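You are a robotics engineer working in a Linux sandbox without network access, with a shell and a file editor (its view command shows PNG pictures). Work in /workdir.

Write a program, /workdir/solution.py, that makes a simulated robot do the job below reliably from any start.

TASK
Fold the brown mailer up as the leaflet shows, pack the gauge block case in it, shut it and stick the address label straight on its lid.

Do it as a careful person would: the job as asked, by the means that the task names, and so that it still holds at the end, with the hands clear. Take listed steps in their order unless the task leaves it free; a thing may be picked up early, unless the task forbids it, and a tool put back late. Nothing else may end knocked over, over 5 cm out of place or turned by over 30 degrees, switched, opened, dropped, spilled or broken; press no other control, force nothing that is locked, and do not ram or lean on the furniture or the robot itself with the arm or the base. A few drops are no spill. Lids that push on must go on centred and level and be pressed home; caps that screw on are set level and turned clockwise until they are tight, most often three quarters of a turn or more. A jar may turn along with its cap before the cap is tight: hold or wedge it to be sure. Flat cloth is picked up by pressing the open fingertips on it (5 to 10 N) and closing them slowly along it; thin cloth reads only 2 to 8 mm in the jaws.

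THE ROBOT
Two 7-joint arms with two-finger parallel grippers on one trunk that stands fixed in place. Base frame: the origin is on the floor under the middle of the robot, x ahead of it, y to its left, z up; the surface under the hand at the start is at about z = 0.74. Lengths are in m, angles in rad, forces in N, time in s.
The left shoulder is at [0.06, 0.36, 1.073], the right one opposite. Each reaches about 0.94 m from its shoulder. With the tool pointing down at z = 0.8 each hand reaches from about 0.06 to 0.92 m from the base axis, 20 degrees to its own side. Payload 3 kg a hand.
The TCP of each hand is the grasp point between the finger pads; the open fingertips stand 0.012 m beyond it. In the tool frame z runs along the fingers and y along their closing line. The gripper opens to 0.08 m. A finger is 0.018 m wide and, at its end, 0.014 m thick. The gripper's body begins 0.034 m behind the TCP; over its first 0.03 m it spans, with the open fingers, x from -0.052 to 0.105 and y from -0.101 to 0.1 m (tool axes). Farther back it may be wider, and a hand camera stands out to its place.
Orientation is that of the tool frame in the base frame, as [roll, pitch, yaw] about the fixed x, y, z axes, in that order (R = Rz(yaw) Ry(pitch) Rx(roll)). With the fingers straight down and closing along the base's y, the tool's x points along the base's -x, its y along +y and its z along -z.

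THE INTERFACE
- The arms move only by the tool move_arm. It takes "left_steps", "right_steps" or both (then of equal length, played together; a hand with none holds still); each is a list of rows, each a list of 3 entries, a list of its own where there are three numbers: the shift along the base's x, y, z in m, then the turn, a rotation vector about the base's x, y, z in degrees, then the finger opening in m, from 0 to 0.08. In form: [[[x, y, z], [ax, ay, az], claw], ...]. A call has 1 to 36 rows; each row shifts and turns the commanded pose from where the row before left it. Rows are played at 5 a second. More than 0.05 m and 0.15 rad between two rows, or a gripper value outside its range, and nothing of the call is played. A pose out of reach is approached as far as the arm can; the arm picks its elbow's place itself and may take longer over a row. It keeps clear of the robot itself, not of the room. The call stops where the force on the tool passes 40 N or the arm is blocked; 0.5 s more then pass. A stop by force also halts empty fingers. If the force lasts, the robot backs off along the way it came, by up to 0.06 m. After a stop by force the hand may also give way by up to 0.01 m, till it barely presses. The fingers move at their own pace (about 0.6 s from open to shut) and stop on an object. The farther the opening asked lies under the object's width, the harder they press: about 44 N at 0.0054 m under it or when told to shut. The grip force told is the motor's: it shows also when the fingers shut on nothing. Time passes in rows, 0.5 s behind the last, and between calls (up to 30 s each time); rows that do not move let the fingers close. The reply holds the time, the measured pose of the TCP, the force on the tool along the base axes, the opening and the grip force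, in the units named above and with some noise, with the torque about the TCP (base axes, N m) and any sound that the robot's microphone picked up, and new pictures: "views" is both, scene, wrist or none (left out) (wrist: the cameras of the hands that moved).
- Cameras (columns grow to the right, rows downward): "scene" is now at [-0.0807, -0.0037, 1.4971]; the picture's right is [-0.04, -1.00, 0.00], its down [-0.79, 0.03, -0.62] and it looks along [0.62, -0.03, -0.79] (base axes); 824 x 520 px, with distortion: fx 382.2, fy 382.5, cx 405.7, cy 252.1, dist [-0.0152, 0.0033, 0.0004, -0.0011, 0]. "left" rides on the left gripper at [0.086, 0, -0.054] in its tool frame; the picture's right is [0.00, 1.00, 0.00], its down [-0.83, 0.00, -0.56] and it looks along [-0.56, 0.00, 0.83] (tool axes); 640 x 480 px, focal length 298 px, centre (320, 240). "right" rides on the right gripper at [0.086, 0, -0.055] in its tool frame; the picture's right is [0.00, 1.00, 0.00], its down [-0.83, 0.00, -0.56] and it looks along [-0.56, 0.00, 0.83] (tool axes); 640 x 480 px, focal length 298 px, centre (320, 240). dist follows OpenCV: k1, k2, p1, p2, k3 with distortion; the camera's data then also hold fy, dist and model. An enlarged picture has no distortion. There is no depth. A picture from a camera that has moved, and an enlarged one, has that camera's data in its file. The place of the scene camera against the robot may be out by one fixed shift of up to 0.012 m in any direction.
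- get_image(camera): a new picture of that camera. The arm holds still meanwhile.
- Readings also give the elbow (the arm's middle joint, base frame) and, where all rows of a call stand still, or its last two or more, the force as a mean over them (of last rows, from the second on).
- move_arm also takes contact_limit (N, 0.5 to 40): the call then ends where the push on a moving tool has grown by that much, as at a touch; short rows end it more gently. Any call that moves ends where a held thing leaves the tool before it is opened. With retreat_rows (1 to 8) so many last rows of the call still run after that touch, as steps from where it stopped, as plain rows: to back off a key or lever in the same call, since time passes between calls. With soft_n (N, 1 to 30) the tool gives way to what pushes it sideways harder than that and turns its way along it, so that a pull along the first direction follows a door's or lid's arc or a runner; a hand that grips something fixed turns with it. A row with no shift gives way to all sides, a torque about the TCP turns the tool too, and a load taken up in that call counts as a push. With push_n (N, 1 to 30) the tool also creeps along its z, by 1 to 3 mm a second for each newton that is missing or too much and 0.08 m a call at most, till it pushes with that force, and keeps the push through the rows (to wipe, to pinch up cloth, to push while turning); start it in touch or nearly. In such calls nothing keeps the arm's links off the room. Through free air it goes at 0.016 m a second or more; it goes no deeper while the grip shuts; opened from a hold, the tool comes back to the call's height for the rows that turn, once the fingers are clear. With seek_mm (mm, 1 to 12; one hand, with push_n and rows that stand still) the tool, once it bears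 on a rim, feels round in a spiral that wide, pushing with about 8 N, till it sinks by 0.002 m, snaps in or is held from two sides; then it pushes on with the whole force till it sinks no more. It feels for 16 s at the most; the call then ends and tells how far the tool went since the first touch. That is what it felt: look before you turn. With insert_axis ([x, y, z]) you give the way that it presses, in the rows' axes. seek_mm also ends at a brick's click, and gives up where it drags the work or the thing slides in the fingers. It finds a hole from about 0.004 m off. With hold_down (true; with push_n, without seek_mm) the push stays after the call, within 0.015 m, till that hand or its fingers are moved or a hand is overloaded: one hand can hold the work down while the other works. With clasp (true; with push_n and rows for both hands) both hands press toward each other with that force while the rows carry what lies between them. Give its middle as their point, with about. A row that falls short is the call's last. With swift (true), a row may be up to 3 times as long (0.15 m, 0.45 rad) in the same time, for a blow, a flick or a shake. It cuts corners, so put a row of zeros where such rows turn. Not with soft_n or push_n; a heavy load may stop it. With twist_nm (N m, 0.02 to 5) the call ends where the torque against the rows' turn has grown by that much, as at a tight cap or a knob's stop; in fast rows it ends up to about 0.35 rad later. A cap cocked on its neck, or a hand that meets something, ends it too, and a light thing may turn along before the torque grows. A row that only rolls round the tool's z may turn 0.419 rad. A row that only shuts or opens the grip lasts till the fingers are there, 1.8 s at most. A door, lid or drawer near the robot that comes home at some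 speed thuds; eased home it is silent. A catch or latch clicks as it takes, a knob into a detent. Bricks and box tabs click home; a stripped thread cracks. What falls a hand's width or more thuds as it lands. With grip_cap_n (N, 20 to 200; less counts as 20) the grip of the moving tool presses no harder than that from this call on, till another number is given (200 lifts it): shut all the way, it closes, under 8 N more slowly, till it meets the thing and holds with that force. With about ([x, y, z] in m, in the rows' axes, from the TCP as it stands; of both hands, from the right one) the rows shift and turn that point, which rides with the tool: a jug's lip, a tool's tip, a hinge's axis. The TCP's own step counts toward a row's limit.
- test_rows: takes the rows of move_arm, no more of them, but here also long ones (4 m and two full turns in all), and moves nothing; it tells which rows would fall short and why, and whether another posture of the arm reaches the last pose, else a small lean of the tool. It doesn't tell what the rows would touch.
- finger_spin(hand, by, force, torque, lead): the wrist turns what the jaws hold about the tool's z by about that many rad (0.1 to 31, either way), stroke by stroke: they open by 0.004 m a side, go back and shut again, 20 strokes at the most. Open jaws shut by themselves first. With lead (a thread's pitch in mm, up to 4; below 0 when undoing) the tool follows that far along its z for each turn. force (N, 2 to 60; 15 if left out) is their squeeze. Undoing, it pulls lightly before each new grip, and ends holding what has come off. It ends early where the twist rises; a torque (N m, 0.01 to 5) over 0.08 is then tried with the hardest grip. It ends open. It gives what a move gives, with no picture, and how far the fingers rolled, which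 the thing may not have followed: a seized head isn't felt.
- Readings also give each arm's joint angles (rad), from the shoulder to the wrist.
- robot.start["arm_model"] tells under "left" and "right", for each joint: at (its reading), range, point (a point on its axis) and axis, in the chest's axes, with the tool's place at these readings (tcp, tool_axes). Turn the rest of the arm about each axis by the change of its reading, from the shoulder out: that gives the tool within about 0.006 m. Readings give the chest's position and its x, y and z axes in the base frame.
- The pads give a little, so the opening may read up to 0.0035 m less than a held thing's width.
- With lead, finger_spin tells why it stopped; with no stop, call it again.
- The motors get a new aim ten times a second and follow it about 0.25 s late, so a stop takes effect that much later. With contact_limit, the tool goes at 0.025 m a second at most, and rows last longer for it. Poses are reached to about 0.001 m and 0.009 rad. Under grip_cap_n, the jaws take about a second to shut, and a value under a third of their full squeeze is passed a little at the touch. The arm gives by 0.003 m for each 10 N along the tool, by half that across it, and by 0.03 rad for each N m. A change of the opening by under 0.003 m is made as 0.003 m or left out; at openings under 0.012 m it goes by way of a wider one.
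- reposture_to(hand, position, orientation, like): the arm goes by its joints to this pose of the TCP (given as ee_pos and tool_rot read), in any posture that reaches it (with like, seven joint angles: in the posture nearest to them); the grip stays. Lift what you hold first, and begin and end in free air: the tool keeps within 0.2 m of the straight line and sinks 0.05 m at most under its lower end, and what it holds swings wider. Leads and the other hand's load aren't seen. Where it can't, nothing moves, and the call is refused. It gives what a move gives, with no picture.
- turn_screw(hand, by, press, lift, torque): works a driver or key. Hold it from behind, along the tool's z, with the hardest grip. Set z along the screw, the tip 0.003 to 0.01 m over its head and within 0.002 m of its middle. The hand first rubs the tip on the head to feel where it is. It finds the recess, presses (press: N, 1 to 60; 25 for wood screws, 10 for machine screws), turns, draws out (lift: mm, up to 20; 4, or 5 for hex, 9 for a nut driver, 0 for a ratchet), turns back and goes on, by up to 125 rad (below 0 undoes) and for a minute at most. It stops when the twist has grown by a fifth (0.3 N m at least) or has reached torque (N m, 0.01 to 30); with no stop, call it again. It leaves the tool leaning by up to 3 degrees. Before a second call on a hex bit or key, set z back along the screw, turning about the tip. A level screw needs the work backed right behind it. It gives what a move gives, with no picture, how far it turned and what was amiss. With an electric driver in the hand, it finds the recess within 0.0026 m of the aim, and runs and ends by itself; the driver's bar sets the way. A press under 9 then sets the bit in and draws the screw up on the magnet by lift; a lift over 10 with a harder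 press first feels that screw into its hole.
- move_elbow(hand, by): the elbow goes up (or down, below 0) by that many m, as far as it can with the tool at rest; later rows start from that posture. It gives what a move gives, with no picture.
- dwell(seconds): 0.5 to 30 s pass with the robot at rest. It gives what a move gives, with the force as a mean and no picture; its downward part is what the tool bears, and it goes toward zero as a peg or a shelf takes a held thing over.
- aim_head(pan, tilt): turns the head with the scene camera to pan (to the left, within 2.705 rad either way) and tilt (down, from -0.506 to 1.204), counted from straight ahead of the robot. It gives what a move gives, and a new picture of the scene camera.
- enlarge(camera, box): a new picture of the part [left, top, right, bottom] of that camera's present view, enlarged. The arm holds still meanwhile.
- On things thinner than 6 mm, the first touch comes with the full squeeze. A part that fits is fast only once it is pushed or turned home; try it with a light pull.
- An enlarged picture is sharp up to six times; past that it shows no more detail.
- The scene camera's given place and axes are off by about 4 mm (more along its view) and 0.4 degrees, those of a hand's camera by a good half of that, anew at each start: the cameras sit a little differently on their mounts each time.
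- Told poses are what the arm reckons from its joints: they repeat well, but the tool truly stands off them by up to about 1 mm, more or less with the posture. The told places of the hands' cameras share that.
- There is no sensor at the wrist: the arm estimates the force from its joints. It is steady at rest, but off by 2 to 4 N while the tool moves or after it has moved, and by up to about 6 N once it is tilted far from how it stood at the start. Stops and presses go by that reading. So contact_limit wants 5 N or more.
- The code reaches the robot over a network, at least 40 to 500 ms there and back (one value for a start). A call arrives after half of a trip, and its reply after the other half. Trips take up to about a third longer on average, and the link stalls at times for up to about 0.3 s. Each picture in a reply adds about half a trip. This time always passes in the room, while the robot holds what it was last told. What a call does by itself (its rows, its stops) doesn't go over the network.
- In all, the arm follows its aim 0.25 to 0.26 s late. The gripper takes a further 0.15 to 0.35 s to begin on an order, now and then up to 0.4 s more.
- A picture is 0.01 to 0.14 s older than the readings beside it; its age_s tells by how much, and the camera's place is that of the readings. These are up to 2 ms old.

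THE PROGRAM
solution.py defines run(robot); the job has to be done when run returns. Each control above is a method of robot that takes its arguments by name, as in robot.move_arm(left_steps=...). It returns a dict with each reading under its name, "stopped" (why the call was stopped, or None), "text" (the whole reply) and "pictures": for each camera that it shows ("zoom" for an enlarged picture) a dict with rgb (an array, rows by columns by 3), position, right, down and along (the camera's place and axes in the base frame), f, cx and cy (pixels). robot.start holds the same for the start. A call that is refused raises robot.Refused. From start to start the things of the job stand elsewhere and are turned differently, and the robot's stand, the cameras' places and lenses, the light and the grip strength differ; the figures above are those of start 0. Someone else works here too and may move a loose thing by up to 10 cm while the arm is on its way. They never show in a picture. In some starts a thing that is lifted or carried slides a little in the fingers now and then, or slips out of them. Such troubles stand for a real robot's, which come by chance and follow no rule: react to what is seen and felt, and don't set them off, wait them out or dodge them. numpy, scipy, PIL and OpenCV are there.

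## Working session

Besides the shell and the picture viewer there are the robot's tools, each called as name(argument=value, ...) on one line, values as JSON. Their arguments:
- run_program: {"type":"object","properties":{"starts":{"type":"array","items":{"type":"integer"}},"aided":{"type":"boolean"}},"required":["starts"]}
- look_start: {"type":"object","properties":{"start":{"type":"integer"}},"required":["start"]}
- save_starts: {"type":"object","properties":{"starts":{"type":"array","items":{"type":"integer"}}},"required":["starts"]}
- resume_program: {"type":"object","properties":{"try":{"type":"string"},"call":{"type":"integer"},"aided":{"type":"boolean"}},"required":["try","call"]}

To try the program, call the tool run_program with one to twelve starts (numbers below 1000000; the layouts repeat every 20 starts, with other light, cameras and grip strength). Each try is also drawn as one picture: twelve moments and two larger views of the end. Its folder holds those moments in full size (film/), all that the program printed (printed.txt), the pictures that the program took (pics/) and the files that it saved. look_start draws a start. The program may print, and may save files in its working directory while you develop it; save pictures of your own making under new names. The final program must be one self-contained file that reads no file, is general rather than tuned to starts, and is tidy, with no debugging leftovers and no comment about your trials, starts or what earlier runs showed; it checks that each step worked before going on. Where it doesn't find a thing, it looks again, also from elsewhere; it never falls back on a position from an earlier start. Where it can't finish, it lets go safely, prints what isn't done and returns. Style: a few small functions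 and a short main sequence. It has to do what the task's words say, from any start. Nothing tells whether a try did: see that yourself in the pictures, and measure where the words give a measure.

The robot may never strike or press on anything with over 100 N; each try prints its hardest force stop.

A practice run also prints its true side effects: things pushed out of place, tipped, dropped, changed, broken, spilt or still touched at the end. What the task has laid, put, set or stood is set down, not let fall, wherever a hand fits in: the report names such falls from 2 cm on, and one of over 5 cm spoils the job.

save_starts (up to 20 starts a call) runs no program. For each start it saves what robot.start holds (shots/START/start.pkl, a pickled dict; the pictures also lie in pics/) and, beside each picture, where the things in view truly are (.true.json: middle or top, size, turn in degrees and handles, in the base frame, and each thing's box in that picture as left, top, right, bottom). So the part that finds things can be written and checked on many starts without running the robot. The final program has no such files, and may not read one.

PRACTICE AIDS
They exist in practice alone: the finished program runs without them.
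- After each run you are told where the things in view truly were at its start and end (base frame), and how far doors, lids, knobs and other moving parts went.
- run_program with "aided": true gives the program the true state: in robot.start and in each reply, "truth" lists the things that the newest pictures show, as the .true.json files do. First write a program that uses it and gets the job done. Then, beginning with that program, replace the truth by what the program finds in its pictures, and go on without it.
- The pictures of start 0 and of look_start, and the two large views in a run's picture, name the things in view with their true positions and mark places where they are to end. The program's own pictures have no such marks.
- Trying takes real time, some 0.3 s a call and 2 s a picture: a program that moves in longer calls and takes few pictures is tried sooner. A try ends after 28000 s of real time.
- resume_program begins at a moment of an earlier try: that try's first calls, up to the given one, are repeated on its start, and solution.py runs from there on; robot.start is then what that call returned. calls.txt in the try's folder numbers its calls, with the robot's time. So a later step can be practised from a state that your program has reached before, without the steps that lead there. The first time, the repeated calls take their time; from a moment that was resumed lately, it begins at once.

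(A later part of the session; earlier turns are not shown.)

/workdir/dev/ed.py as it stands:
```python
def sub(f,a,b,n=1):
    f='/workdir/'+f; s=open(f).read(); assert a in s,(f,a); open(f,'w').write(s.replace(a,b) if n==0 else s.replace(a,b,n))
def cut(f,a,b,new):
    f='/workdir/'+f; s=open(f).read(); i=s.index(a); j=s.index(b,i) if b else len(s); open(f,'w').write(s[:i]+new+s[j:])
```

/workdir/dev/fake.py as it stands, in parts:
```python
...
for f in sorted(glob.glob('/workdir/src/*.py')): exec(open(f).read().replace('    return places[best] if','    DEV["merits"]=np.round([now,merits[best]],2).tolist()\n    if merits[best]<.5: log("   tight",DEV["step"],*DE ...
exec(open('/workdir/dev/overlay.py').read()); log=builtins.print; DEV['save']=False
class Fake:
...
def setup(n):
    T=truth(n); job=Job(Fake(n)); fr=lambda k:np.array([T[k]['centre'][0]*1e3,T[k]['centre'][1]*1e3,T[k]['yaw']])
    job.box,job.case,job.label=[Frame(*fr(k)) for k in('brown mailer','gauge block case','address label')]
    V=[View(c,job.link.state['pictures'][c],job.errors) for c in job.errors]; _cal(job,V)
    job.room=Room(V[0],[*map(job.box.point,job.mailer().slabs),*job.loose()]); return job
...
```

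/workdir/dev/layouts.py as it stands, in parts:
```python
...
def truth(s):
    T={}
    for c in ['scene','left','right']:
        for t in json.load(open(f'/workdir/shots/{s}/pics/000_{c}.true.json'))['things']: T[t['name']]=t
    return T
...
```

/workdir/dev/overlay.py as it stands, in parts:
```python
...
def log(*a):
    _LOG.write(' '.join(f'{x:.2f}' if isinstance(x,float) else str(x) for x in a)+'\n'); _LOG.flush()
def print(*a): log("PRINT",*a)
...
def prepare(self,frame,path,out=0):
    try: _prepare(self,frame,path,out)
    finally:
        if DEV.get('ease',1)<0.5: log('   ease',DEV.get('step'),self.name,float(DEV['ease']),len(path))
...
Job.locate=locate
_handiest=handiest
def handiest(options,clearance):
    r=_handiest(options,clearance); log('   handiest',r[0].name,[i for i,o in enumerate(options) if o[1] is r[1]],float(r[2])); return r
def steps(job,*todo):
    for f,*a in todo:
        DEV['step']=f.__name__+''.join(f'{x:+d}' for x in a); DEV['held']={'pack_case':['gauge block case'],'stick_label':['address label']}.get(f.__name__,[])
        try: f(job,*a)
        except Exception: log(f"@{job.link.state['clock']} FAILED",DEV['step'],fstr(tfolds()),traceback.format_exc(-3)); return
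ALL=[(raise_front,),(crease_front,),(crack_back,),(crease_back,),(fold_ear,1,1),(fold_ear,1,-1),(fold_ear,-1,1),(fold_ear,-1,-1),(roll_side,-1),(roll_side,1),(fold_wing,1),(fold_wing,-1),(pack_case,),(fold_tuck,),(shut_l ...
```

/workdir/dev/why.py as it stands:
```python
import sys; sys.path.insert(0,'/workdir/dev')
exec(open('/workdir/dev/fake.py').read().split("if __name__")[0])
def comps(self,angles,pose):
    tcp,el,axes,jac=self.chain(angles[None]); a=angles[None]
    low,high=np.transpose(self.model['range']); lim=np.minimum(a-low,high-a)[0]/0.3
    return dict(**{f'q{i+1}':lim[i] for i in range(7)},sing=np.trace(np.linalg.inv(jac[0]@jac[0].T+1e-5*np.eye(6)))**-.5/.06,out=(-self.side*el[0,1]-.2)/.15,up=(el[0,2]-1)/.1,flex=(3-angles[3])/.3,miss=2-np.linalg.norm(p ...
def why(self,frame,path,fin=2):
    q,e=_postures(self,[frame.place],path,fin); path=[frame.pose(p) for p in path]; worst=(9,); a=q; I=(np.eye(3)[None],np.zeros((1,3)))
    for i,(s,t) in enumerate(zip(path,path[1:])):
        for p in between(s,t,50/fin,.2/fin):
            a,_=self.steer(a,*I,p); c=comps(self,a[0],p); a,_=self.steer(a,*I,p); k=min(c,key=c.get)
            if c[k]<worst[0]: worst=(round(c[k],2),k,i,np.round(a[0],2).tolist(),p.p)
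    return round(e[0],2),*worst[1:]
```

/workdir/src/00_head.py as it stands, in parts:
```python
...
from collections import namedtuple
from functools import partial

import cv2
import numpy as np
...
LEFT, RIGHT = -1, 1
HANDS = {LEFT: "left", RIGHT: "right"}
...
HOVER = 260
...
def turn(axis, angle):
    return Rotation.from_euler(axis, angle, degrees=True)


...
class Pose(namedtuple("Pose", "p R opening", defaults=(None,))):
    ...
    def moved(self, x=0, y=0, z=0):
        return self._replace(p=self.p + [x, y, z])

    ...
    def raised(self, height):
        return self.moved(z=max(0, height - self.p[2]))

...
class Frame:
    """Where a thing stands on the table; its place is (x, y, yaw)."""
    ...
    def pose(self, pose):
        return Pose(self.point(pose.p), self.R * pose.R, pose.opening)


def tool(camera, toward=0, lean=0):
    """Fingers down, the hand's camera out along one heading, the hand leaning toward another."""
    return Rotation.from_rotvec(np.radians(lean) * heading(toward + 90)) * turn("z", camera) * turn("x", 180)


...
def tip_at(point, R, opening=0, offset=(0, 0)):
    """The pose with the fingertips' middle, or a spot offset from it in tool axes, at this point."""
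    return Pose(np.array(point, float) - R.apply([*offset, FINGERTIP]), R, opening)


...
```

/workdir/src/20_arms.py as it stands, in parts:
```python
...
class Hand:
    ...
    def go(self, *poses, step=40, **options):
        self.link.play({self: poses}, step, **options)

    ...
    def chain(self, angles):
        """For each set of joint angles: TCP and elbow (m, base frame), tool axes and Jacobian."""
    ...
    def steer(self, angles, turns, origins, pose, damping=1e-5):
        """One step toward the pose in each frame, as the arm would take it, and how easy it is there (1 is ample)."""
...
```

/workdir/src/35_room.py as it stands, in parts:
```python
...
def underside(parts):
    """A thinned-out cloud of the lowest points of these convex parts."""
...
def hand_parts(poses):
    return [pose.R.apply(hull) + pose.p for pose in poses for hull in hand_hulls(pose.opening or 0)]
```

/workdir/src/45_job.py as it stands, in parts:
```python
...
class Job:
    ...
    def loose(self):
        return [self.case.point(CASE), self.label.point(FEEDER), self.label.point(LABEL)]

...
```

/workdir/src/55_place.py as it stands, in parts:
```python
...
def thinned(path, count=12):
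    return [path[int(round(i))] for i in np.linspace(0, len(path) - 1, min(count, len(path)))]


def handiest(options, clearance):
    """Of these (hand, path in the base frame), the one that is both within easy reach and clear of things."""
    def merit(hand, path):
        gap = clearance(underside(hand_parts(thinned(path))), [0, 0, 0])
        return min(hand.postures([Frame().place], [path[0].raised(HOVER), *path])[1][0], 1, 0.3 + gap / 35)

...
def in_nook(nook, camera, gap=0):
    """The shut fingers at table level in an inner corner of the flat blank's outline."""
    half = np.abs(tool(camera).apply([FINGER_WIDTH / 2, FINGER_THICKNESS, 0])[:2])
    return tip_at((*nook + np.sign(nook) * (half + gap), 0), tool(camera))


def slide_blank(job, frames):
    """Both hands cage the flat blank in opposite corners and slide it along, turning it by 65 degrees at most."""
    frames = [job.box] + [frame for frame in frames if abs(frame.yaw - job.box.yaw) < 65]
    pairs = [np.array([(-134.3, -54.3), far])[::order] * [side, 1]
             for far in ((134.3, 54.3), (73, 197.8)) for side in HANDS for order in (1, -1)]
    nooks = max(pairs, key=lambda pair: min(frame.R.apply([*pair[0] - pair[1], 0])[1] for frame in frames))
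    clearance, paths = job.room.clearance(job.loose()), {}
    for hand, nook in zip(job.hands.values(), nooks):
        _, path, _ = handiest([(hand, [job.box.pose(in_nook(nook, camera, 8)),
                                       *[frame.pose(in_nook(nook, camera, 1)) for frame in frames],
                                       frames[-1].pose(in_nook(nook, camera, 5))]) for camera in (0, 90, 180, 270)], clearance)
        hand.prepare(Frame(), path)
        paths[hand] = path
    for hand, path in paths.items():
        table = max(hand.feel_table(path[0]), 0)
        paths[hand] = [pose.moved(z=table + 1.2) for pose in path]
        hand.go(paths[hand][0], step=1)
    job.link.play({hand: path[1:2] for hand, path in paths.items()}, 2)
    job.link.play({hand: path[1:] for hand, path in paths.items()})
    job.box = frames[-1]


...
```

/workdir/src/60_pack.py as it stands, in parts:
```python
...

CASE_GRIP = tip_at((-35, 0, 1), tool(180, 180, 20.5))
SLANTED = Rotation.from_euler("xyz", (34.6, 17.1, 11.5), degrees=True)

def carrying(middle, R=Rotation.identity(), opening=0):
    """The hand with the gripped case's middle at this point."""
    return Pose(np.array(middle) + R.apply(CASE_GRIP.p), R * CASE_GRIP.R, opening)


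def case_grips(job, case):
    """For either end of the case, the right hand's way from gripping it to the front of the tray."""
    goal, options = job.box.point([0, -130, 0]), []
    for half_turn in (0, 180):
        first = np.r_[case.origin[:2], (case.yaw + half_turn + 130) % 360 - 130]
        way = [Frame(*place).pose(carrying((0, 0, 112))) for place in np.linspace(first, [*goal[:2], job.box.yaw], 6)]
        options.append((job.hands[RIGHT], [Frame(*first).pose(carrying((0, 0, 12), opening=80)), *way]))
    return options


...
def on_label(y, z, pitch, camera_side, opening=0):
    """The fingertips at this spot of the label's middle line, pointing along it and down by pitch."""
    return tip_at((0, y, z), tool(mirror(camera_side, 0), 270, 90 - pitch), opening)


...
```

View /workdir/dev/m.png

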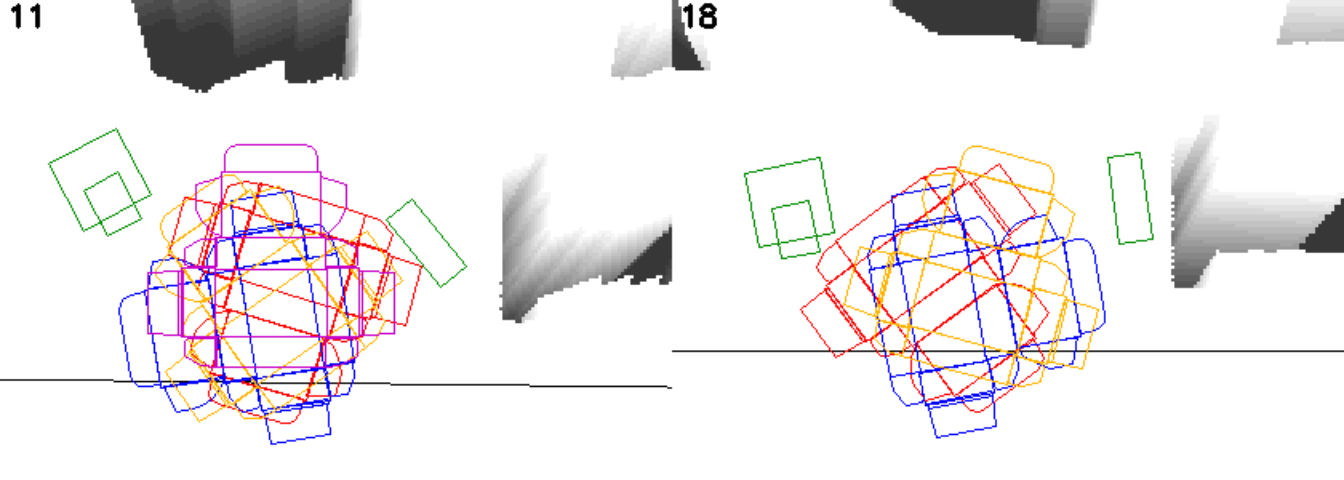

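```bash
cd /workdir && python3 - <<'E'
exec(open('dev/ed.py').read())
cut('src/55_place.py','def slide_blank','    for hand, path in paths.items():\n        table','''def cage(job, frames):
    """The best paths for two hands that hold the flat blank by opposite corners through these frames, and their merit."""
    clearance, best = job.room.clearance(job.loose()), (None, -np.inf)
    for far, side, order in product(((134.3, 54.3), (73, 197.8)), HANDS, (1, -1)):
        nooks = np.array([(-134.3, -54.3), far])[::order] * [side, 1]
        if min(frame.R.apply([*nooks[0] - nooks[1], 0])[1] for frame in frames) < 60:
            continue
        picks = [handiest([(hand, [frames[0].pose(in_nook(nook, camera, 8)),
                                   *[frame.pose(in_nook(nook, camera, 1)) for frame in frames],
                                   frames[-1].pose(in_nook(nook, camera, 5))]) for camera in (0, 90, 180, 270)], clearance)
                 for hand, nook in zip(job.hands.values(), nooks)]
        best = max(best, ({hand: path for hand, path, _ in picks}, min(pick[2] for pick in picks)), key=lambda pair: pair[1])
    return best


def slide_blank(job, frames):
    """Slides the flat blank along as many of these frames as the hands can manage in one go."""
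    for swing in (95, 65, 40, 20):
        frames = [frame for frame in frames if abs(frame.yaw - job.box.yaw) < swing]
        paths, merit = cage(job, [job.box, *frames])
        if merit > 0.45:
            break
    for hand, path in paths.items():
        hand.prepare(Frame(), thinned(path))
''')
sub('src/00_head.py','from functools import partial\n','from functools import partial\nfrom itertools import product\n')
sub('src/55_place.py','[path[0].raised(HOVER), *path])[1][0], 1,','[path[0].raised(HOVER), *path], 1)[1][0], 1,')
sub('src/55_place.py','''    def merit(hand, path):
        gap = clearance(underside(hand_parts(thinned(path))), [0, 0, 0])''','''    def merit(hand, path):
        path = thinned(path)
        gap = clearance(underside(hand_parts(path)), [0, 0, 0])''')
cut('dev/overlay.py','_handiest=handiest','def steps(','''_handiest=handiest
def handiest(options,clearance):
    r=_handiest(options,clearance)
    if DEV.get('step','')[:4] in('pack','stic'): log('   handiest',r[0].name,[i for i,o in enumerate(options) if o[1] is r[1]],float(r[2]))
    return r
_cage=cage
def cage(job,frames):
    r=_cage(job,frames); log('   cage',frames[-1].place,float(r[1])); return r
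''')
E
(python3 dev/fake.py 0 6 11 13 17 > dev/f1.out 2>&1 &  python3 dev/fake.py 18 8 10 9 1 > dev/f2.out 2>&1; wait); cat dev/f1.out dev/f2.out | sed 's/PRINT //; s/  */ /g'
```

```text
===== 0 edge 298.0 [ 465.6 -40.5 -104.1]
 site crease_back [ 465.6 -40.5 -104.1] -> [ 373. -140. -90.] -0.65 1.0
 site fold_ear+1+1 [ 373. -140. -90.] -> [393. -6.7 -90. ] -0.5 0.7
 site fold_ear-1+1 [393. -6.7 -90. ] -> [453. 160. -76.3] -0.95 0.65
 site fold_ear-1-1 [453. 160. -76.3] -> [463. -40. -90.] 0.33 0.98
 site pack_case [463. -40. -90.] -> [433. 26.7 -69.4] -0.64 0.82
 handiest right [0] 0.980273554713289
 handiest left [0] 1.0
rows 2282 cpu 15.605847597122192
===== 6 edge 248.0 [ 374.8 -30.6 -120.9]
 site raise_front [ 374.8 -30.6 -120.9] -> [373. -40. -90.] 0.36 1.0
 cage [373. -40. -90.] 1.0
 site crack_back [373. -40. -90.] -> [ 373. -40. -110.6] 0.47 0.87
 site crease_back [ 373. -40. -110.6] -> [ 323. -140. -103.7] 0.03 0.97
 site fold_ear+1+1 [ 323. -140. -103.7] -> [383. -40. -90.] -0.46 0.71
 site fold_ear+1-1 [383. -40. -90.] -> [413. 126.7 -90. ] 0.44 0.76
 site fold_ear-1+1 [413. 126.7 -90. ] -> [413. 160. -90.] -0.36 0.63
 site fold_ear-1-1 [413. 160. -90.] -> [423. -40. -93.4] 0.05 0.79
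 site pack_case [423. -40. -93.4] -> [443. 60. -69.4] -0.04 0.87
 handiest right [0] -0.35372167748607297
 ease pack_case right -0.6240760763382112 11
 handiest left [1] 0.3749240944533087
 ease stick_label left 0.44157712150634987 10
rows 2459 cpu 21.776188373565674
===== 11 edge 302.0 [491.6 -11.2 73.6]
 site raise_front [491.6 -11.2 73.6] -> [467. 43.3 -90. ] -6.28 1.0
 cage [379.3 16. -20.6] -0.67831676685838
 cage [403.1 10.3 9.2] -0.22765713930130005
 cage [437.1 2. 34. ] -0.22765713930130005
 cage [464.3 -4.6 53.8] 0.505581594378699
 site raise_front [464.3 -4.6 53.8] -> [467. 43.3 -90. ] -5.29 1.0
 cage [385.7 -0.6 -40.4] -inf
 cage [393.8 -1.1 -10.7] -0.09122854471206665
 cage [420.9 -2.4 14.1] 0.7990955988100368
 site raise_front [420.9 -2.4 14.1] -> [427. 26.7 -90. ] -3.31 1.0
 cage [418.8 23.9 -80.1] -0.8451959043024826
 cage [394.2 15.6 -50.3] -0.8369644038539666
 cage [392.8 8.7 -25.5] 0.05376427451226758
 cage [406.9 3.1 -5.7] 0.6767256581360866
 site raise_front [406.9 3.1 -5.7] -> [427. 26.7 -90. ] -2.31 1.0
 cage [427. 26.7 -90. ] 0.6337492592456092
 site crack_back [427. 26.7 -90. ] -> [ 477. 26.7 -107.1] 0.51 0.96
 site crease_back [ 477. 26.7 -107.1] -> [ 407. -6.7 -107.1] -0.77 0.94
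 site fold_ear+1+1 [ 407. -6.7 -107.1] -> [417. 60. -90.] -0.29 0.68
 site fold_ear-1+1 [417. 60. -90.] -> [407. -23.3 -93.4] -0.85 0.59
 site roll_side+1 [407. -23.3 -93.4] -> [487. 93.3 -90. ] 0.51 1.0
 site pack_case [487. 93.3 -90. ] -> [487. 60. -69.4] 0.44 0.87
 handiest right [0] -0.7610108520076749
 ease pack_case right -0.9530010460554644 11
 handiest left [0] 1.0
rows 2643 cpu 38.0136456489563
===== 13 edge 250.0 [396.5 46.5 -91.4]
 site crack_back [396.5 46.5 -91.4] -> [ 405. 60. -110.6] 0.51 0.77
 site crease_back [ 405. 60. -110.6] -> [ 395. -56.7 -100.3] -1.28 0.89
 site fold_ear+1+1 [ 395. -56.7 -100.3] -> [375. 10. -90.] -0.62 0.57
 tight fold_ear-1+1 -0.25 0.39
 site fold_ear-1+1 [375. 10. -90.] -> [ 425. 10. -114.] -0.25 0.39
 tight fold_ear-1+1 0.36 0.39
 ease fold_ear-1+1 right 0.3911167174030735 1
 site fold_ear-1-1 [ 425. 10. -114.] -> [465. 26.7 -90. ] 0.36 0.9
 site roll_side-1 [465. 26.7 -90. ] -> [435. -40. -90.] -0.25 0.88
 site roll_side+1 [435. -40. -90.] -> [485. 76.7 -90. ] -0.52 0.96
 site pack_case [485. 76.7 -90. ] -> [435. 60. -69.4] 0.16 0.86
 handiest right [0] -0.2308993260515117
 ease pack_case right -0.2308993260515117 11
 handiest right [3] -0.28157425236204203
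 ease stick_label right -0.2858299129892078 10
rows 2391 cpu 23.62868881225586
===== 17 edge 296.0 [419.8 -60.4 -81.4]
 site crease_back [419.8 -60.4 -81.4] -> [ 371. -156.7 -72.9] -0.11 0.9
 site fold_ear+1+1 [ 371. -156.7 -72.9] -> [371. -40. -90.] -0.38 0.63
 site fold_ear+1-1 [371. -40. -90.] -> [ 511. -90. -110.6] 0.36 0.87
 tight fold_ear-1+1 -0.38 0.47
 site fold_ear-1+1 [ 511. -90. -110.6] -> [ 471. -90. -114.] -0.38 0.47
 tight fold_ear-1+1 0.44 0.47
 ease fold_ear-1+1 right 0.4621330459001468 1
 site fold_ear-1-1 [ 471. -90. -114.] -> [471. -73.3 -90. ] 0.44 0.98
 site roll_side-1 [471. -73.3 -90. ] -> [ 471. -156.7 -90. ] -0.29 0.85
 site roll_side+1 [ 471. -156.7 -90. ] -> [471. -23.3 -90. ] -0.68 0.96
 site pack_case [471. -23.3 -90. ] -> [471. 26.7 -69.4] -0.44 0.87
 handiest right [1] -0.8944814958149798
 ease pack_case right -0.8944814958149798 11
 handiest left [1] -0.38667052490529785
 ease stick_label left -0.35827672477453704 10
rows 2408 cpu 23.52084732055664
===== 18 edge 352.0 [491.4 65.4 126.1]
 site raise_front [491.4 65.4 126.1] -> [477. -23.3 -90. ] -5.3 1.0
 cage [426.8 7.3 220.4] -inf
 cage [413.2 25.6 190.6] -0.23299704207132788
 cage [443.3 40.9 165.8] -0.29177448055153654
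 cage [467.4 53.2 145.9] 0.8371360830189871
 site raise_front [467.4 53.2 145.9] -> [467. -23.3 -90. ] -4.3 1.0
 cage [438.3 -5. 240.2] -0.30490005016326904
 cage [409.6 13.4 210.4] 0.851720911298773
 site raise_front [409.6 13.4 210.4] -> [427. -40. -90.] -1.08 1.0
 cage [427. -40. 270.] -0.3378184780777253
 cage [427. -40. 270.] -0.3378184780777253
 cage [421.2 -22.2 250.1] -0.06046119712399989
 cage [415.4 -4.4 230.3] 0.16357143223285675
 site raise_front [415.4 -4.4 230.3] -> [427. -40. -90.] -0.09 1.0
 cage [427. -40. 270.] 0.43642860651016235
 cage [427. -40. 270.] 0.43642860651016235
 cage [427. -40. 270.] 0.43642860651016235
 cage [421.2 -22.2 250.1] 0.49561429023742676
 site crease_back [421.2 -22.2 250.1] -> [427. -40. -90.] -0.56 1.0
 site fold_ear+1+1 [427. -40. 270.] -> [427. -23.3 -86.6] 0.16 0.87
 site fold_ear-1+1 [427. -23.3 273.4] -> [ 507. -56.7 -114. ] -0.58 0.64
 site roll_side-1 [507. -56.7 246. ] -> [457. -40. -90.] -0.93 0.9
 site roll_side+1 [457. -40. 270.] -> [477. 26.7 -90. ] 0.03 1.0
 site pack_case [477. 26.7 270. ] -> [477. 26.7 -69.4] 0.45 0.87
 handiest right [0] 0.027142852544784546
 handiest left [1] 0.542839818462854
rows 2604 cpu 38.511250734329224
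===== 8 edge 246.0 [374. -69.8 -80.3]
 site crack_back [374. -69.8 -80.3] -> [ 391. -73.3 -107.1] 0.48 0.77
 site crease_back [ 391. -73.3 -107.1] -> [ 351. -140. -90.] -0.64 0.97
 site fold_ear+1+1 [ 351. -140. -90.] -> [431. -56.7 -66. ] -0.48 0.63
 site fold_ear-1+1 [431. -56.7 -66. ] -> [391. 160. -93.4] -1.26 0.57
 site fold_ear-1-1 [391. 160. -93.4] -> [421. -73.3 -86.6] -0.12 0.83
 site pack_case [421. -73.3 -86.6] -> [491. -6.7 -69.4] 0.44 0.85
 handiest right [0] -0.5386438359207765
 ease pack_case right -0.7861196790520294 11
 handiest right [3] 0.3634106899557932
 ease stick_label right 0.3608486991164539 10
rows 2357 cpu 16.362704277038574
===== 10 edge 248.0 [ 405.2 88.7 -113.4]
 site raise_front [ 405.2 88.7 -113.4] -> [403. 60. -93.4] -0.52 0.77
 cage [403. 60. -93.4] 0.4020172166378888
 cage [403. 60. -93.4] 0.4020172166378888
 cage [403. 60. -93.4] 0.4020172166378888
 cage [403. 60. -93.4] 0.4020172166378888
 ease raise_front left 0.47049840607767146 12
 site crack_back [403. 60. -93.4] -> [ 393. 26.7 -107.1] 0.51 0.72
 site crease_back [ 393. 26.7 -107.1] -> [ 353. 10. -110.6] 0.03 0.87
 site fold_ear+1+1 [ 353. 10. -110.6] -> [403. 110. -90.] -0.48 0.5
 site fold_ear-1+1 [403. 110. -90.] -> [453. 160. -69.4] -1.34 0.51
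 site fold_ear-1-1 [453. 160. -69.4] -> [483. 93.3 -66. ] 0.3 0.69
 site roll_side-1 [483. 93.3 -66. ] -> [443. 76.7 -86.6] 0.35 0.73
 site pack_case [443. 76.7 -86.6] -> [473. 93.3 -69.4] 0.16 0.72
 handiest right [1] -0.4417895001758865
 ease pack_case right -0.6860812326396418 11
 handiest left [1] 0.6141774080523817
rows 2443 cpu 31.000969648361206
===== 9 edge 396.0 [ 528.7 -84.1 -100.4]
 site crease_back [ 528.7 -84.1 -100.4] -> [ 471. -123.3 -90. ] -0.44 0.99
 site fold_ear+1+1 [ 471. -123.3 -90. ] -> [471. -40. -86.6] -0.48 0.96
 site fold_ear-1+1 [471. -40. -86.6] -> [471. 160. -86.6] -0.79 0.94
 site pack_case [471. 160. -86.6] -> [471. 60. -69.4] 0.03 0.87
 handiest right [1] -1.6339515028922864
 ease pack_case right -0.6155477802630454 11
 handiest left [1] 0.7387808566936593
rows 2212 cpu 14.501448392868042
===== 1 edge 398.0 [544.5 -70.1 -86.5]
 site raise_front [544.5 -70.1 -86.5] -> [523. -56.7 -93.4] 0.16 0.99
 cage [523. -56.7 -93.4] 1.0
 site crease_back [523. -56.7 -93.4] -> [ 483. -190. -90.] -0.25 1.0
 site fold_ear+1+1 [ 483. -190. -90.] -> [483. -23.3 -90. ] -0.52 0.94
 site fold_ear-1+1 [483. -23.3 -90. ] -> [473. 126.7 -90. ] -1.34 0.99
 site pack_case [473. 126.7 -90. ] -> [473. 60. -69.4] 0.22 0.87
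 handiest right [1] -1.0227423364416317
 ease pack_case right -0.617306500968383 11
 handiest left [0] 0.9826054063653191
rows 2289 cpu 17.725521087646484
```

```bash
cd /workdir && cat > dev/e7.py <<'E'
exec(open('/workdir/dev/why.py').read())
for n,box in ((6,(443,60,-69.4)),(11,(487,60,-69.4)),(17,(471,26.7,-69.4)),(9,(471,60,-69.4)),(1,(473,60,-69.4)),(18,(477,26,-69.4)),(13,(435,60,-69.4))):
    job=setup(n); job.box=Frame(*box); print(n,job.case.place)
    for h,p in case_grips(job,job.case):
        print('  ',*why(h,Frame(),[p[0].raised(HOVER)]+p),'grip only',*why(h,Frame(),[p[0].raised(HOVER)]+p[:2])[:2],'gap',job.room.clearance(job.loose()[1:])(underside(hand_parts(p)),[0,0,0]))
E
python3 dev/e7.py | sed 's/PRINT //; s/  */ /g'
```

```text
6 [ 520. -303. 168.]
 -0.33 out 6 [-0.91, -0.6, 2.03, 2.28, 0.36, 0.88, 2.06] [307.5 51. 124.2] grip only 1.24 out gap 42.343002
 -0.29 out 6 [-0.95, -0.55, 2.07, 2.29, 0.3, 0.86, 2.11] [307.5 51. 124.2] grip only 1.0 flex gap 52.525
11 [ 521. -216. 39.]
 -0.7 out 6 [2.3, 1.05, -1.32, 2.17, 0.84, 1.11, 1.68] [351.5 51. 124.2] grip only 1.2 flex gap -9.55
 -0.7 out 6 [2.31, 1.06, -1.33, 2.16, 0.84, 1.11, 1.68] [351.5 51. 124.2] grip only 1.4 out gap 73.872
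17 [ 599. -235. 111.]
 -0.37 out 6 [2.25, 0.65, -1.2, 2.34, 0.44, 0.85, 1.93] [335.5 17.7 124.2] grip only 1.21 out gap 28.65
 -0.89 q7 0 [-0.88, 1.27, 1.71, 2.07, -1.49, 1.81, -3.9] [ 585. -198.4 236.4] grip only -0.73 q7 gap 42.975002
9 [ 665. -314. -58.]
 -1.85 q7 6 [0.67, 0.32, 0.39, 2.23, -0.5, 0.92, 2.63] [335.5 51. 124.2] grip only 0.55 q7 gap 100.0
 -0.32 out 6 [2.05, 0.53, -0.99, 2.25, 0.23, 0.85, 2.11] [335.5 51. 124.2] grip only 1.31 out gap -23.875
1 [ 679. -288. -70.]
 -1.5 q7 0 [-0.86, 1.27, 1.64, 1.86, -1.55, 1.76, -4.08] [ 665.6 -251.2 236.4] grip only 0.38 q7 gap 100.0
 -0.34 out 6 [2.06, 0.54, -1.0, 2.24, 0.24, 0.85, 2.1] [337.5 51. 124.2] grip only 1.26 out gap -23.243
18 [ 590. -266. -172.]
 -0.63 out 6 [2.39, 1.07, -1.37, 2.28, 0.88, 1.09, 1.62] [341.5 17. 124.2] grip only 1.23 out gap -9.55
 -0.62 out 6 [-0.76, -1.06, 1.78, 2.28, 0.88, 1.08, 1.63] [341.5 17. 124.2] grip only 1.37 sing gap -30.7215
13 [ 594. -193. -79.]
 -0.23 q7 0 [-0.73, 1.24, 1.66, 1.94, -1.42, 1.84, -3.7] [ 586.5 -154.5 236.4] grip only -0.23 q7 gap 43.7825
 -0.35 out 6 [2.3, 0.65, -1.17, 2.29, 0.44, 0.9, 2.02] [299.5 51. 124.2] grip only 1.22 out gap -9.55
```

```bash
cd /workdir && python3 - <<'E'
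exec(open('dev/ed.py').read())
sub('src/60_pack.py','tip_at((-35, 0, 1), tool(180, 180, 20.5))','tip_at((35, 0, 1), tool(0, 0, 20.5))')
sub('src/60_pack.py','(34.6, 17.1, 11.5)','(34.6, -17.1, -11.5)')
sub('src/60_pack.py','''        first = np.r_[case.origin[:2], (case.yaw + half_turn + 130) % 360 - 130]
''','''        first = np.r_[case.origin[:2], (case.yaw + half_turn + 290) % 360 - 290]
''')
sub('src/60_pack.py','[*goal[:2], job.box.yaw], 6)','[*goal[:2], (job.box.yaw + 290) % 360 - 290], 6)')
E
cat > dev/e8.py <<'E'
exec(open('/workdir/dev/why.py').read())
job=setup(0)
def e(h,F,p): r=why(job.hands[h],F,[p[0].raised(HOVER)]+p); return f'{r[0]:.1f}'+(f'({r[1]})' if r[0]<.5 else '')
inward = [carrying((0,-130,112))]+[carrying(spot, SLANTED) for spot in ((0, -62, 110), (0, -10, 90), (0, 3, 60), (0, 4, 45))]
for x,y in((430,40),(430,-40),(490,60),(490,-30),(560,0)):
  for a in(-105,-90,-70,-50):
    F=Frame(x,y,a); print(x,y,a,'pack',e(1,F,inward),'lay',*[f'{HANDS[h][0]}{s:+d} '+e(h,F,[on_label(y, z, 48, s).moved(x=19) for y, z in ((-8, 135),  (-8, 99), (-21, 66),(-45,66))]) for h in HANDS for s in HANDS])
for n in range(20):
    T=truth(n)['address label']; F=Frame(T['centre'][0]*1e3,T['centre'][1]*1e3,T['yaw'])
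    print(n,F.place,'take',*[f'{HANDS[h][0]}{s:+d} '+e(h,F,[on_label(y, z, 35, s) for y, z in ((-58, 81), (-28, 75),(-34, 135))]) for h in HANDS for s in HANDS])
E
python3 dev/e8.py | sed 's/PRINT //; s/  */ /g'
```

```text
430 40 -105 pack 1.1 lay l-1 1.2 l+1 1.2 r-1 0.8 r+1 0.9
430 40 -90 pack 1.1 lay l-1 1.2 l+1 1.2 r-1 1.1 r+1 1.2
430 40 -70 pack 1.1 lay l-1 1.1 l+1 1.0 r-1 1.2 r+1 1.2
430 40 -50 pack 1.2 lay l-1 0.8 l+1 0.9 r-1 1.1 r+1 1.2
430 -40 -105 pack 0.7 lay l-1 1.2 l+1 1.2 r-1 1.2 r+1 1.2
430 -40 -90 pack 0.5 lay l-1 1.1 l+1 0.9 r-1 1.2 r+1 1.2
430 -40 -70 pack 0.6 lay l-1 0.7 l+1 0.6 r-1 1.1 r+1 1.0
430 -40 -50 pack 0.8 lay l-1 0.4(out) l+1 0.4(out) r-1 0.7 r+1 0.9
490 60 -105 pack 1.1 lay l-1 1.4 l+1 1.5 r-1 0.8 r+1 1.0
490 60 -90 pack 1.2 lay l-1 1.3 l+1 1.2 r-1 1.1 r+1 1.2
490 60 -70 pack 1.3 lay l-1 1.2 l+1 1.2 r-1 1.2 r+1 1.2
490 60 -50 pack 1.3 lay l-1 1.1 l+1 1.1 r-1 1.0 r+1 1.2
490 -30 -105 pack 1.2 lay l-1 1.3 l+1 1.2 r-1 1.2 r+1 1.3
490 -30 -90 pack 1.1 lay l-1 1.2 l+1 1.1 r-1 1.2 r+1 1.2
490 -30 -70 pack 1.1 lay l-1 0.8 l+1 0.7 r-1 1.3 r+1 1.2
490 -30 -50 pack 1.3 lay l-1 0.5 l+1 0.5 r-1 0.8 r+1 1.1
560 0 -105 pack 1.2 lay l-1 1.2 l+1 1.2 r-1 1.2 r+1 1.2
560 0 -90 pack 1.3 lay l-1 1.2 l+1 1.2 r-1 1.2 r+1 1.2
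560 0 -70 pack 1.4 lay l-1 1.1 l+1 1.0 r-1 1.3 r+1 1.2
560 0 -50 pack 1.3 lay l-1 0.7 l+1 0.7 r-1 0.1(q7) r+1 1.3
0 [559. 198. -59.] take l-1 1.4 l+1 1.2 r-1 0.8 r+1 0.9
1 [659. 144. -92.] take l-1 1.0 l+1 1.1 r-1 0.5(out) r+1 0.7
2 [688. 260. -79.] take l-1 1.2 l+1 1.1 r-1 0.0(out) r+1 0.1(out)
3 [587. 318. -95.] take l-1 -0.2(q5) l+1 -0.2(q5) r-1 -0.6(out) r+1 -0.5(out)
4 [ 649. 134. -103.] take l-1 0.5(q5) l+1 0.5(q5) r-1 0.3(out) r+1 0.5(out)
5 [639. 133. -96.] take l-1 0.9 l+1 0.9 r-1 0.5(out) r+1 0.7
6 [526. 205. -95.] take l-1 0.5(q5) l+1 0.4(q5) r-1 -0.0(out) r+1 0.2(out)
7 [ 686. 148. -104.] take l-1 0.4(q5) l+1 0.4(q5) r-1 0.2(out) r+1 0.3(out)
8 [497. 179. -92.] take l-1 0.7 l+1 0.7 r-1 0.1(out) r+1 0.4(out)
9 [628. 197. -92.] take l-1 0.8 l+1 0.8 r-1 0.2(out) r+1 0.3(out)
10 [540. 242. -74.] take l-1 0.8 l+1 0.8 r-1 0.3(out) r+1 0.5(out)
11 [581. 273. -62.] take l-1 1.1 l+1 1.1 r-1 0.3(out) r+1 0.5(out)
12 [ 707. 174. -107.] take l-1 0.4(q5) l+1 0.4(q5) r-1 -0.1(out) r+1 -0.0(out)
13 [494. 316. -90.] take l-1 -0.3(q5) l+1 -0.4(q5) r-1 -0.5(out) r+1 -0.3(out)
14 [556. 138. -88.] take l-1 1.1 l+1 1.1 r-1 0.5 r+1 0.8
15 [659. 164. -76.] take l-1 1.4 l+1 1.3 r-1 0.7 r+1 0.8
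16 [577. 335. -95.] take l-1 -0.2(q5) l+1 -0.3(q5) r-1 -0.7(out) r+1 -0.6(out)
17 [ 492. 256. -119.] take l-1 0.1(q5) l+1 0.3(flex) r-1 -0.8(out) r+1 -0.7(out)
18 [541. 257. -79.] take l-1 0.8 l+1 0.8 r-1 0.1(out) r+1 0.3(out)
19 [662. 230. -68.] take l-1 1.3 l+1 1.4 r-1 0.5(out) r+1 0.5
```

```bash
cd /workdir && cat > dev/e9.py <<'E'
exec(open('/workdir/dev/why.py').read())
job=setup(0); h=job.hands[LEFT]; lo,hi=np.transpose(h.model['range']); rng=np.random.default_rng(0)
for n in (3,13,16,17):
  T=truth(n)['address label']; F=Frame(T['centre'][0]*1e3,T['centre'][1]*1e3,T['yaw'])
  for pitch,psi in((35,0),(45,0),(35,20),(35,-20),(45,15)):
    for s in (-1,):
        P=F.pose(on_label(-28,75,pitch,s)); P=P._replace(R=turn('z',psi)*P.R); a=rng.uniform(lo,hi,(1500,7)); I=(np.tile(np.eye(3),(1500,1,1)),np.zeros((1500,3)))
        for d in [1e-3]*35+[1e-5]*5: a,e=h.steer(a,*I,P,d); a=np.clip(a,lo-.1,hi+.1)
        i=e.argmax(); c=comps(h,a[i],P); print(n,pitch,psi,round(e[i],2),np.round(a[i],2).tolist(),*[f'{k}={c[k]:.1f}' for k in sorted(c,key=c.get)[:3]],'elbow',h.chain(a[i:i+1])[1][0].round(2).tolist())
E
python3 dev/e9.py | sed 's/PRINT //; s/  */ /g'
```

```text
3 35 0 -0.13 [1.53, -1.45, -1.99, 2.58, -2.9, 0.85, -0.1] q5=-0.1 up=0.8 q2=0.9 elbow [0.12, 0.68, 1.08]
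3 45 0 0.9 [1.62, -1.27, -1.93, 2.55, -2.59, 0.8, -0.11] q5=0.9 up=1.4 flex=1.5 elbow [0.15, 0.67, 1.14]
3 35 20 0.94 [2.56, -0.38, -2.47, 2.55, -2.58, 0.8, 1.14] q5=0.9 q1=1.0 q3=1.3 elbow [0.24, 0.42, 1.34]
3 35 -20 0.97 [0.04, 0.3, -0.03, 2.52, 2.57, 0.68, 1.79] q7=1.0 q5=1.0 out=1.0 elbow [0.23, 0.36, 1.35]
3 45 15 1.25 [1.94, -0.75, -2.01, 2.53, -2.49, 0.77, 0.56] q5=1.3 flex=1.6 q4=1.7 elbow [0.22, 0.56, 1.28]
13 35 0 -0.29 [1.95, -0.41, -2.0, 2.83, -2.95, 0.85, 1.09] q5=-0.3 flex=0.6 q4=0.7 elbow [0.19, 0.48, 1.35]
13 45 0 0.55 [1.55, -0.95, -1.89, 2.81, -2.7, 0.83, 0.3] q5=0.6 flex=0.6 q4=0.7 elbow [0.13, 0.63, 1.23]
13 35 20 0.74 [0.56, 0.17, -0.29, 2.78, -2.44, 0.77, 1.46] out=0.7 flex=0.7 q4=0.9 elbow [0.18, 0.31, 1.37]
13 35 -20 0.32 [-2.2, -0.22, 2.32, 2.82, 2.77, 0.84, 1.83] q5=0.3 flex=0.6 out=0.7 elbow [0.18, 0.3, 1.37]
13 45 15 0.94 [0.1, 0.13, 0.05, 2.72, -2.54, 0.53, 1.34] flex=0.9 out=1.0 q5=1.1 elbow [0.18, 0.34, 1.38]
16 35 0 -0.16 [1.37, -1.63, -2.03, 2.62, -2.91, 0.86, -0.33] q5=-0.2 up=0.2 q2=0.3 elbow [0.07, 0.68, 1.02]
16 45 0 0.86 [1.53, -1.33, -1.94, 2.58, -2.6, 0.81, -0.2] q5=0.9 up=1.2 q2=1.3 elbow [0.12, 0.68, 1.12]
16 35 20 0.76 [2.37, -0.41, -2.34, 2.59, -2.63, 0.82, 1.11] q5=0.8 flex=1.4 q4=1.5 elbow [0.23, 0.44, 1.34]
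16 35 -20 1.11 [-0.18, 0.29, 0.14, 2.54, 2.53, 0.67, 1.74] q5=1.1 q7=1.1 out=1.2 elbow [0.23, 0.38, 1.35]
16 45 15 1.13 [1.83, -0.81, -1.96, 2.57, -2.52, 0.8, 0.49] q5=1.1 flex=1.4 q4=1.5 elbow [0.2, 0.58, 1.27]
17 35 0 0.6 [-2.24, -0.21, 2.43, 2.79, 2.68, 0.84, 1.83] q5=0.6 out=0.6 flex=0.7 elbow [0.18, 0.29, 1.37]
17 45 0 0.91 [-1.72, 1.4, 1.1, 2.72, -2.59, 0.62, -0.63] up=0.9 q5=0.9 flex=0.9 elbow [0.09, 0.69, 1.09]
17 35 20 -0.33 [-1.44, 0.92, 1.18, 2.81, -2.96, 0.87, 0.5] q5=-0.3 flex=0.6 miss=0.7 elbow [0.17, 0.62, 1.24]
17 35 -20 1.39 [-1.36, 0.83, 1.21, 2.58, 2.37, 0.21, 1.06] flex=1.4 q4=1.5 sing=1.6 elbow [0.19, 0.59, 1.26]
17 45 15 0.52 [1.48, -1.33, -1.98, 2.79, -2.71, 0.84, -0.22] q5=0.5 flex=0.7 q4=0.8 elbow [0.11, 0.68, 1.12]
```

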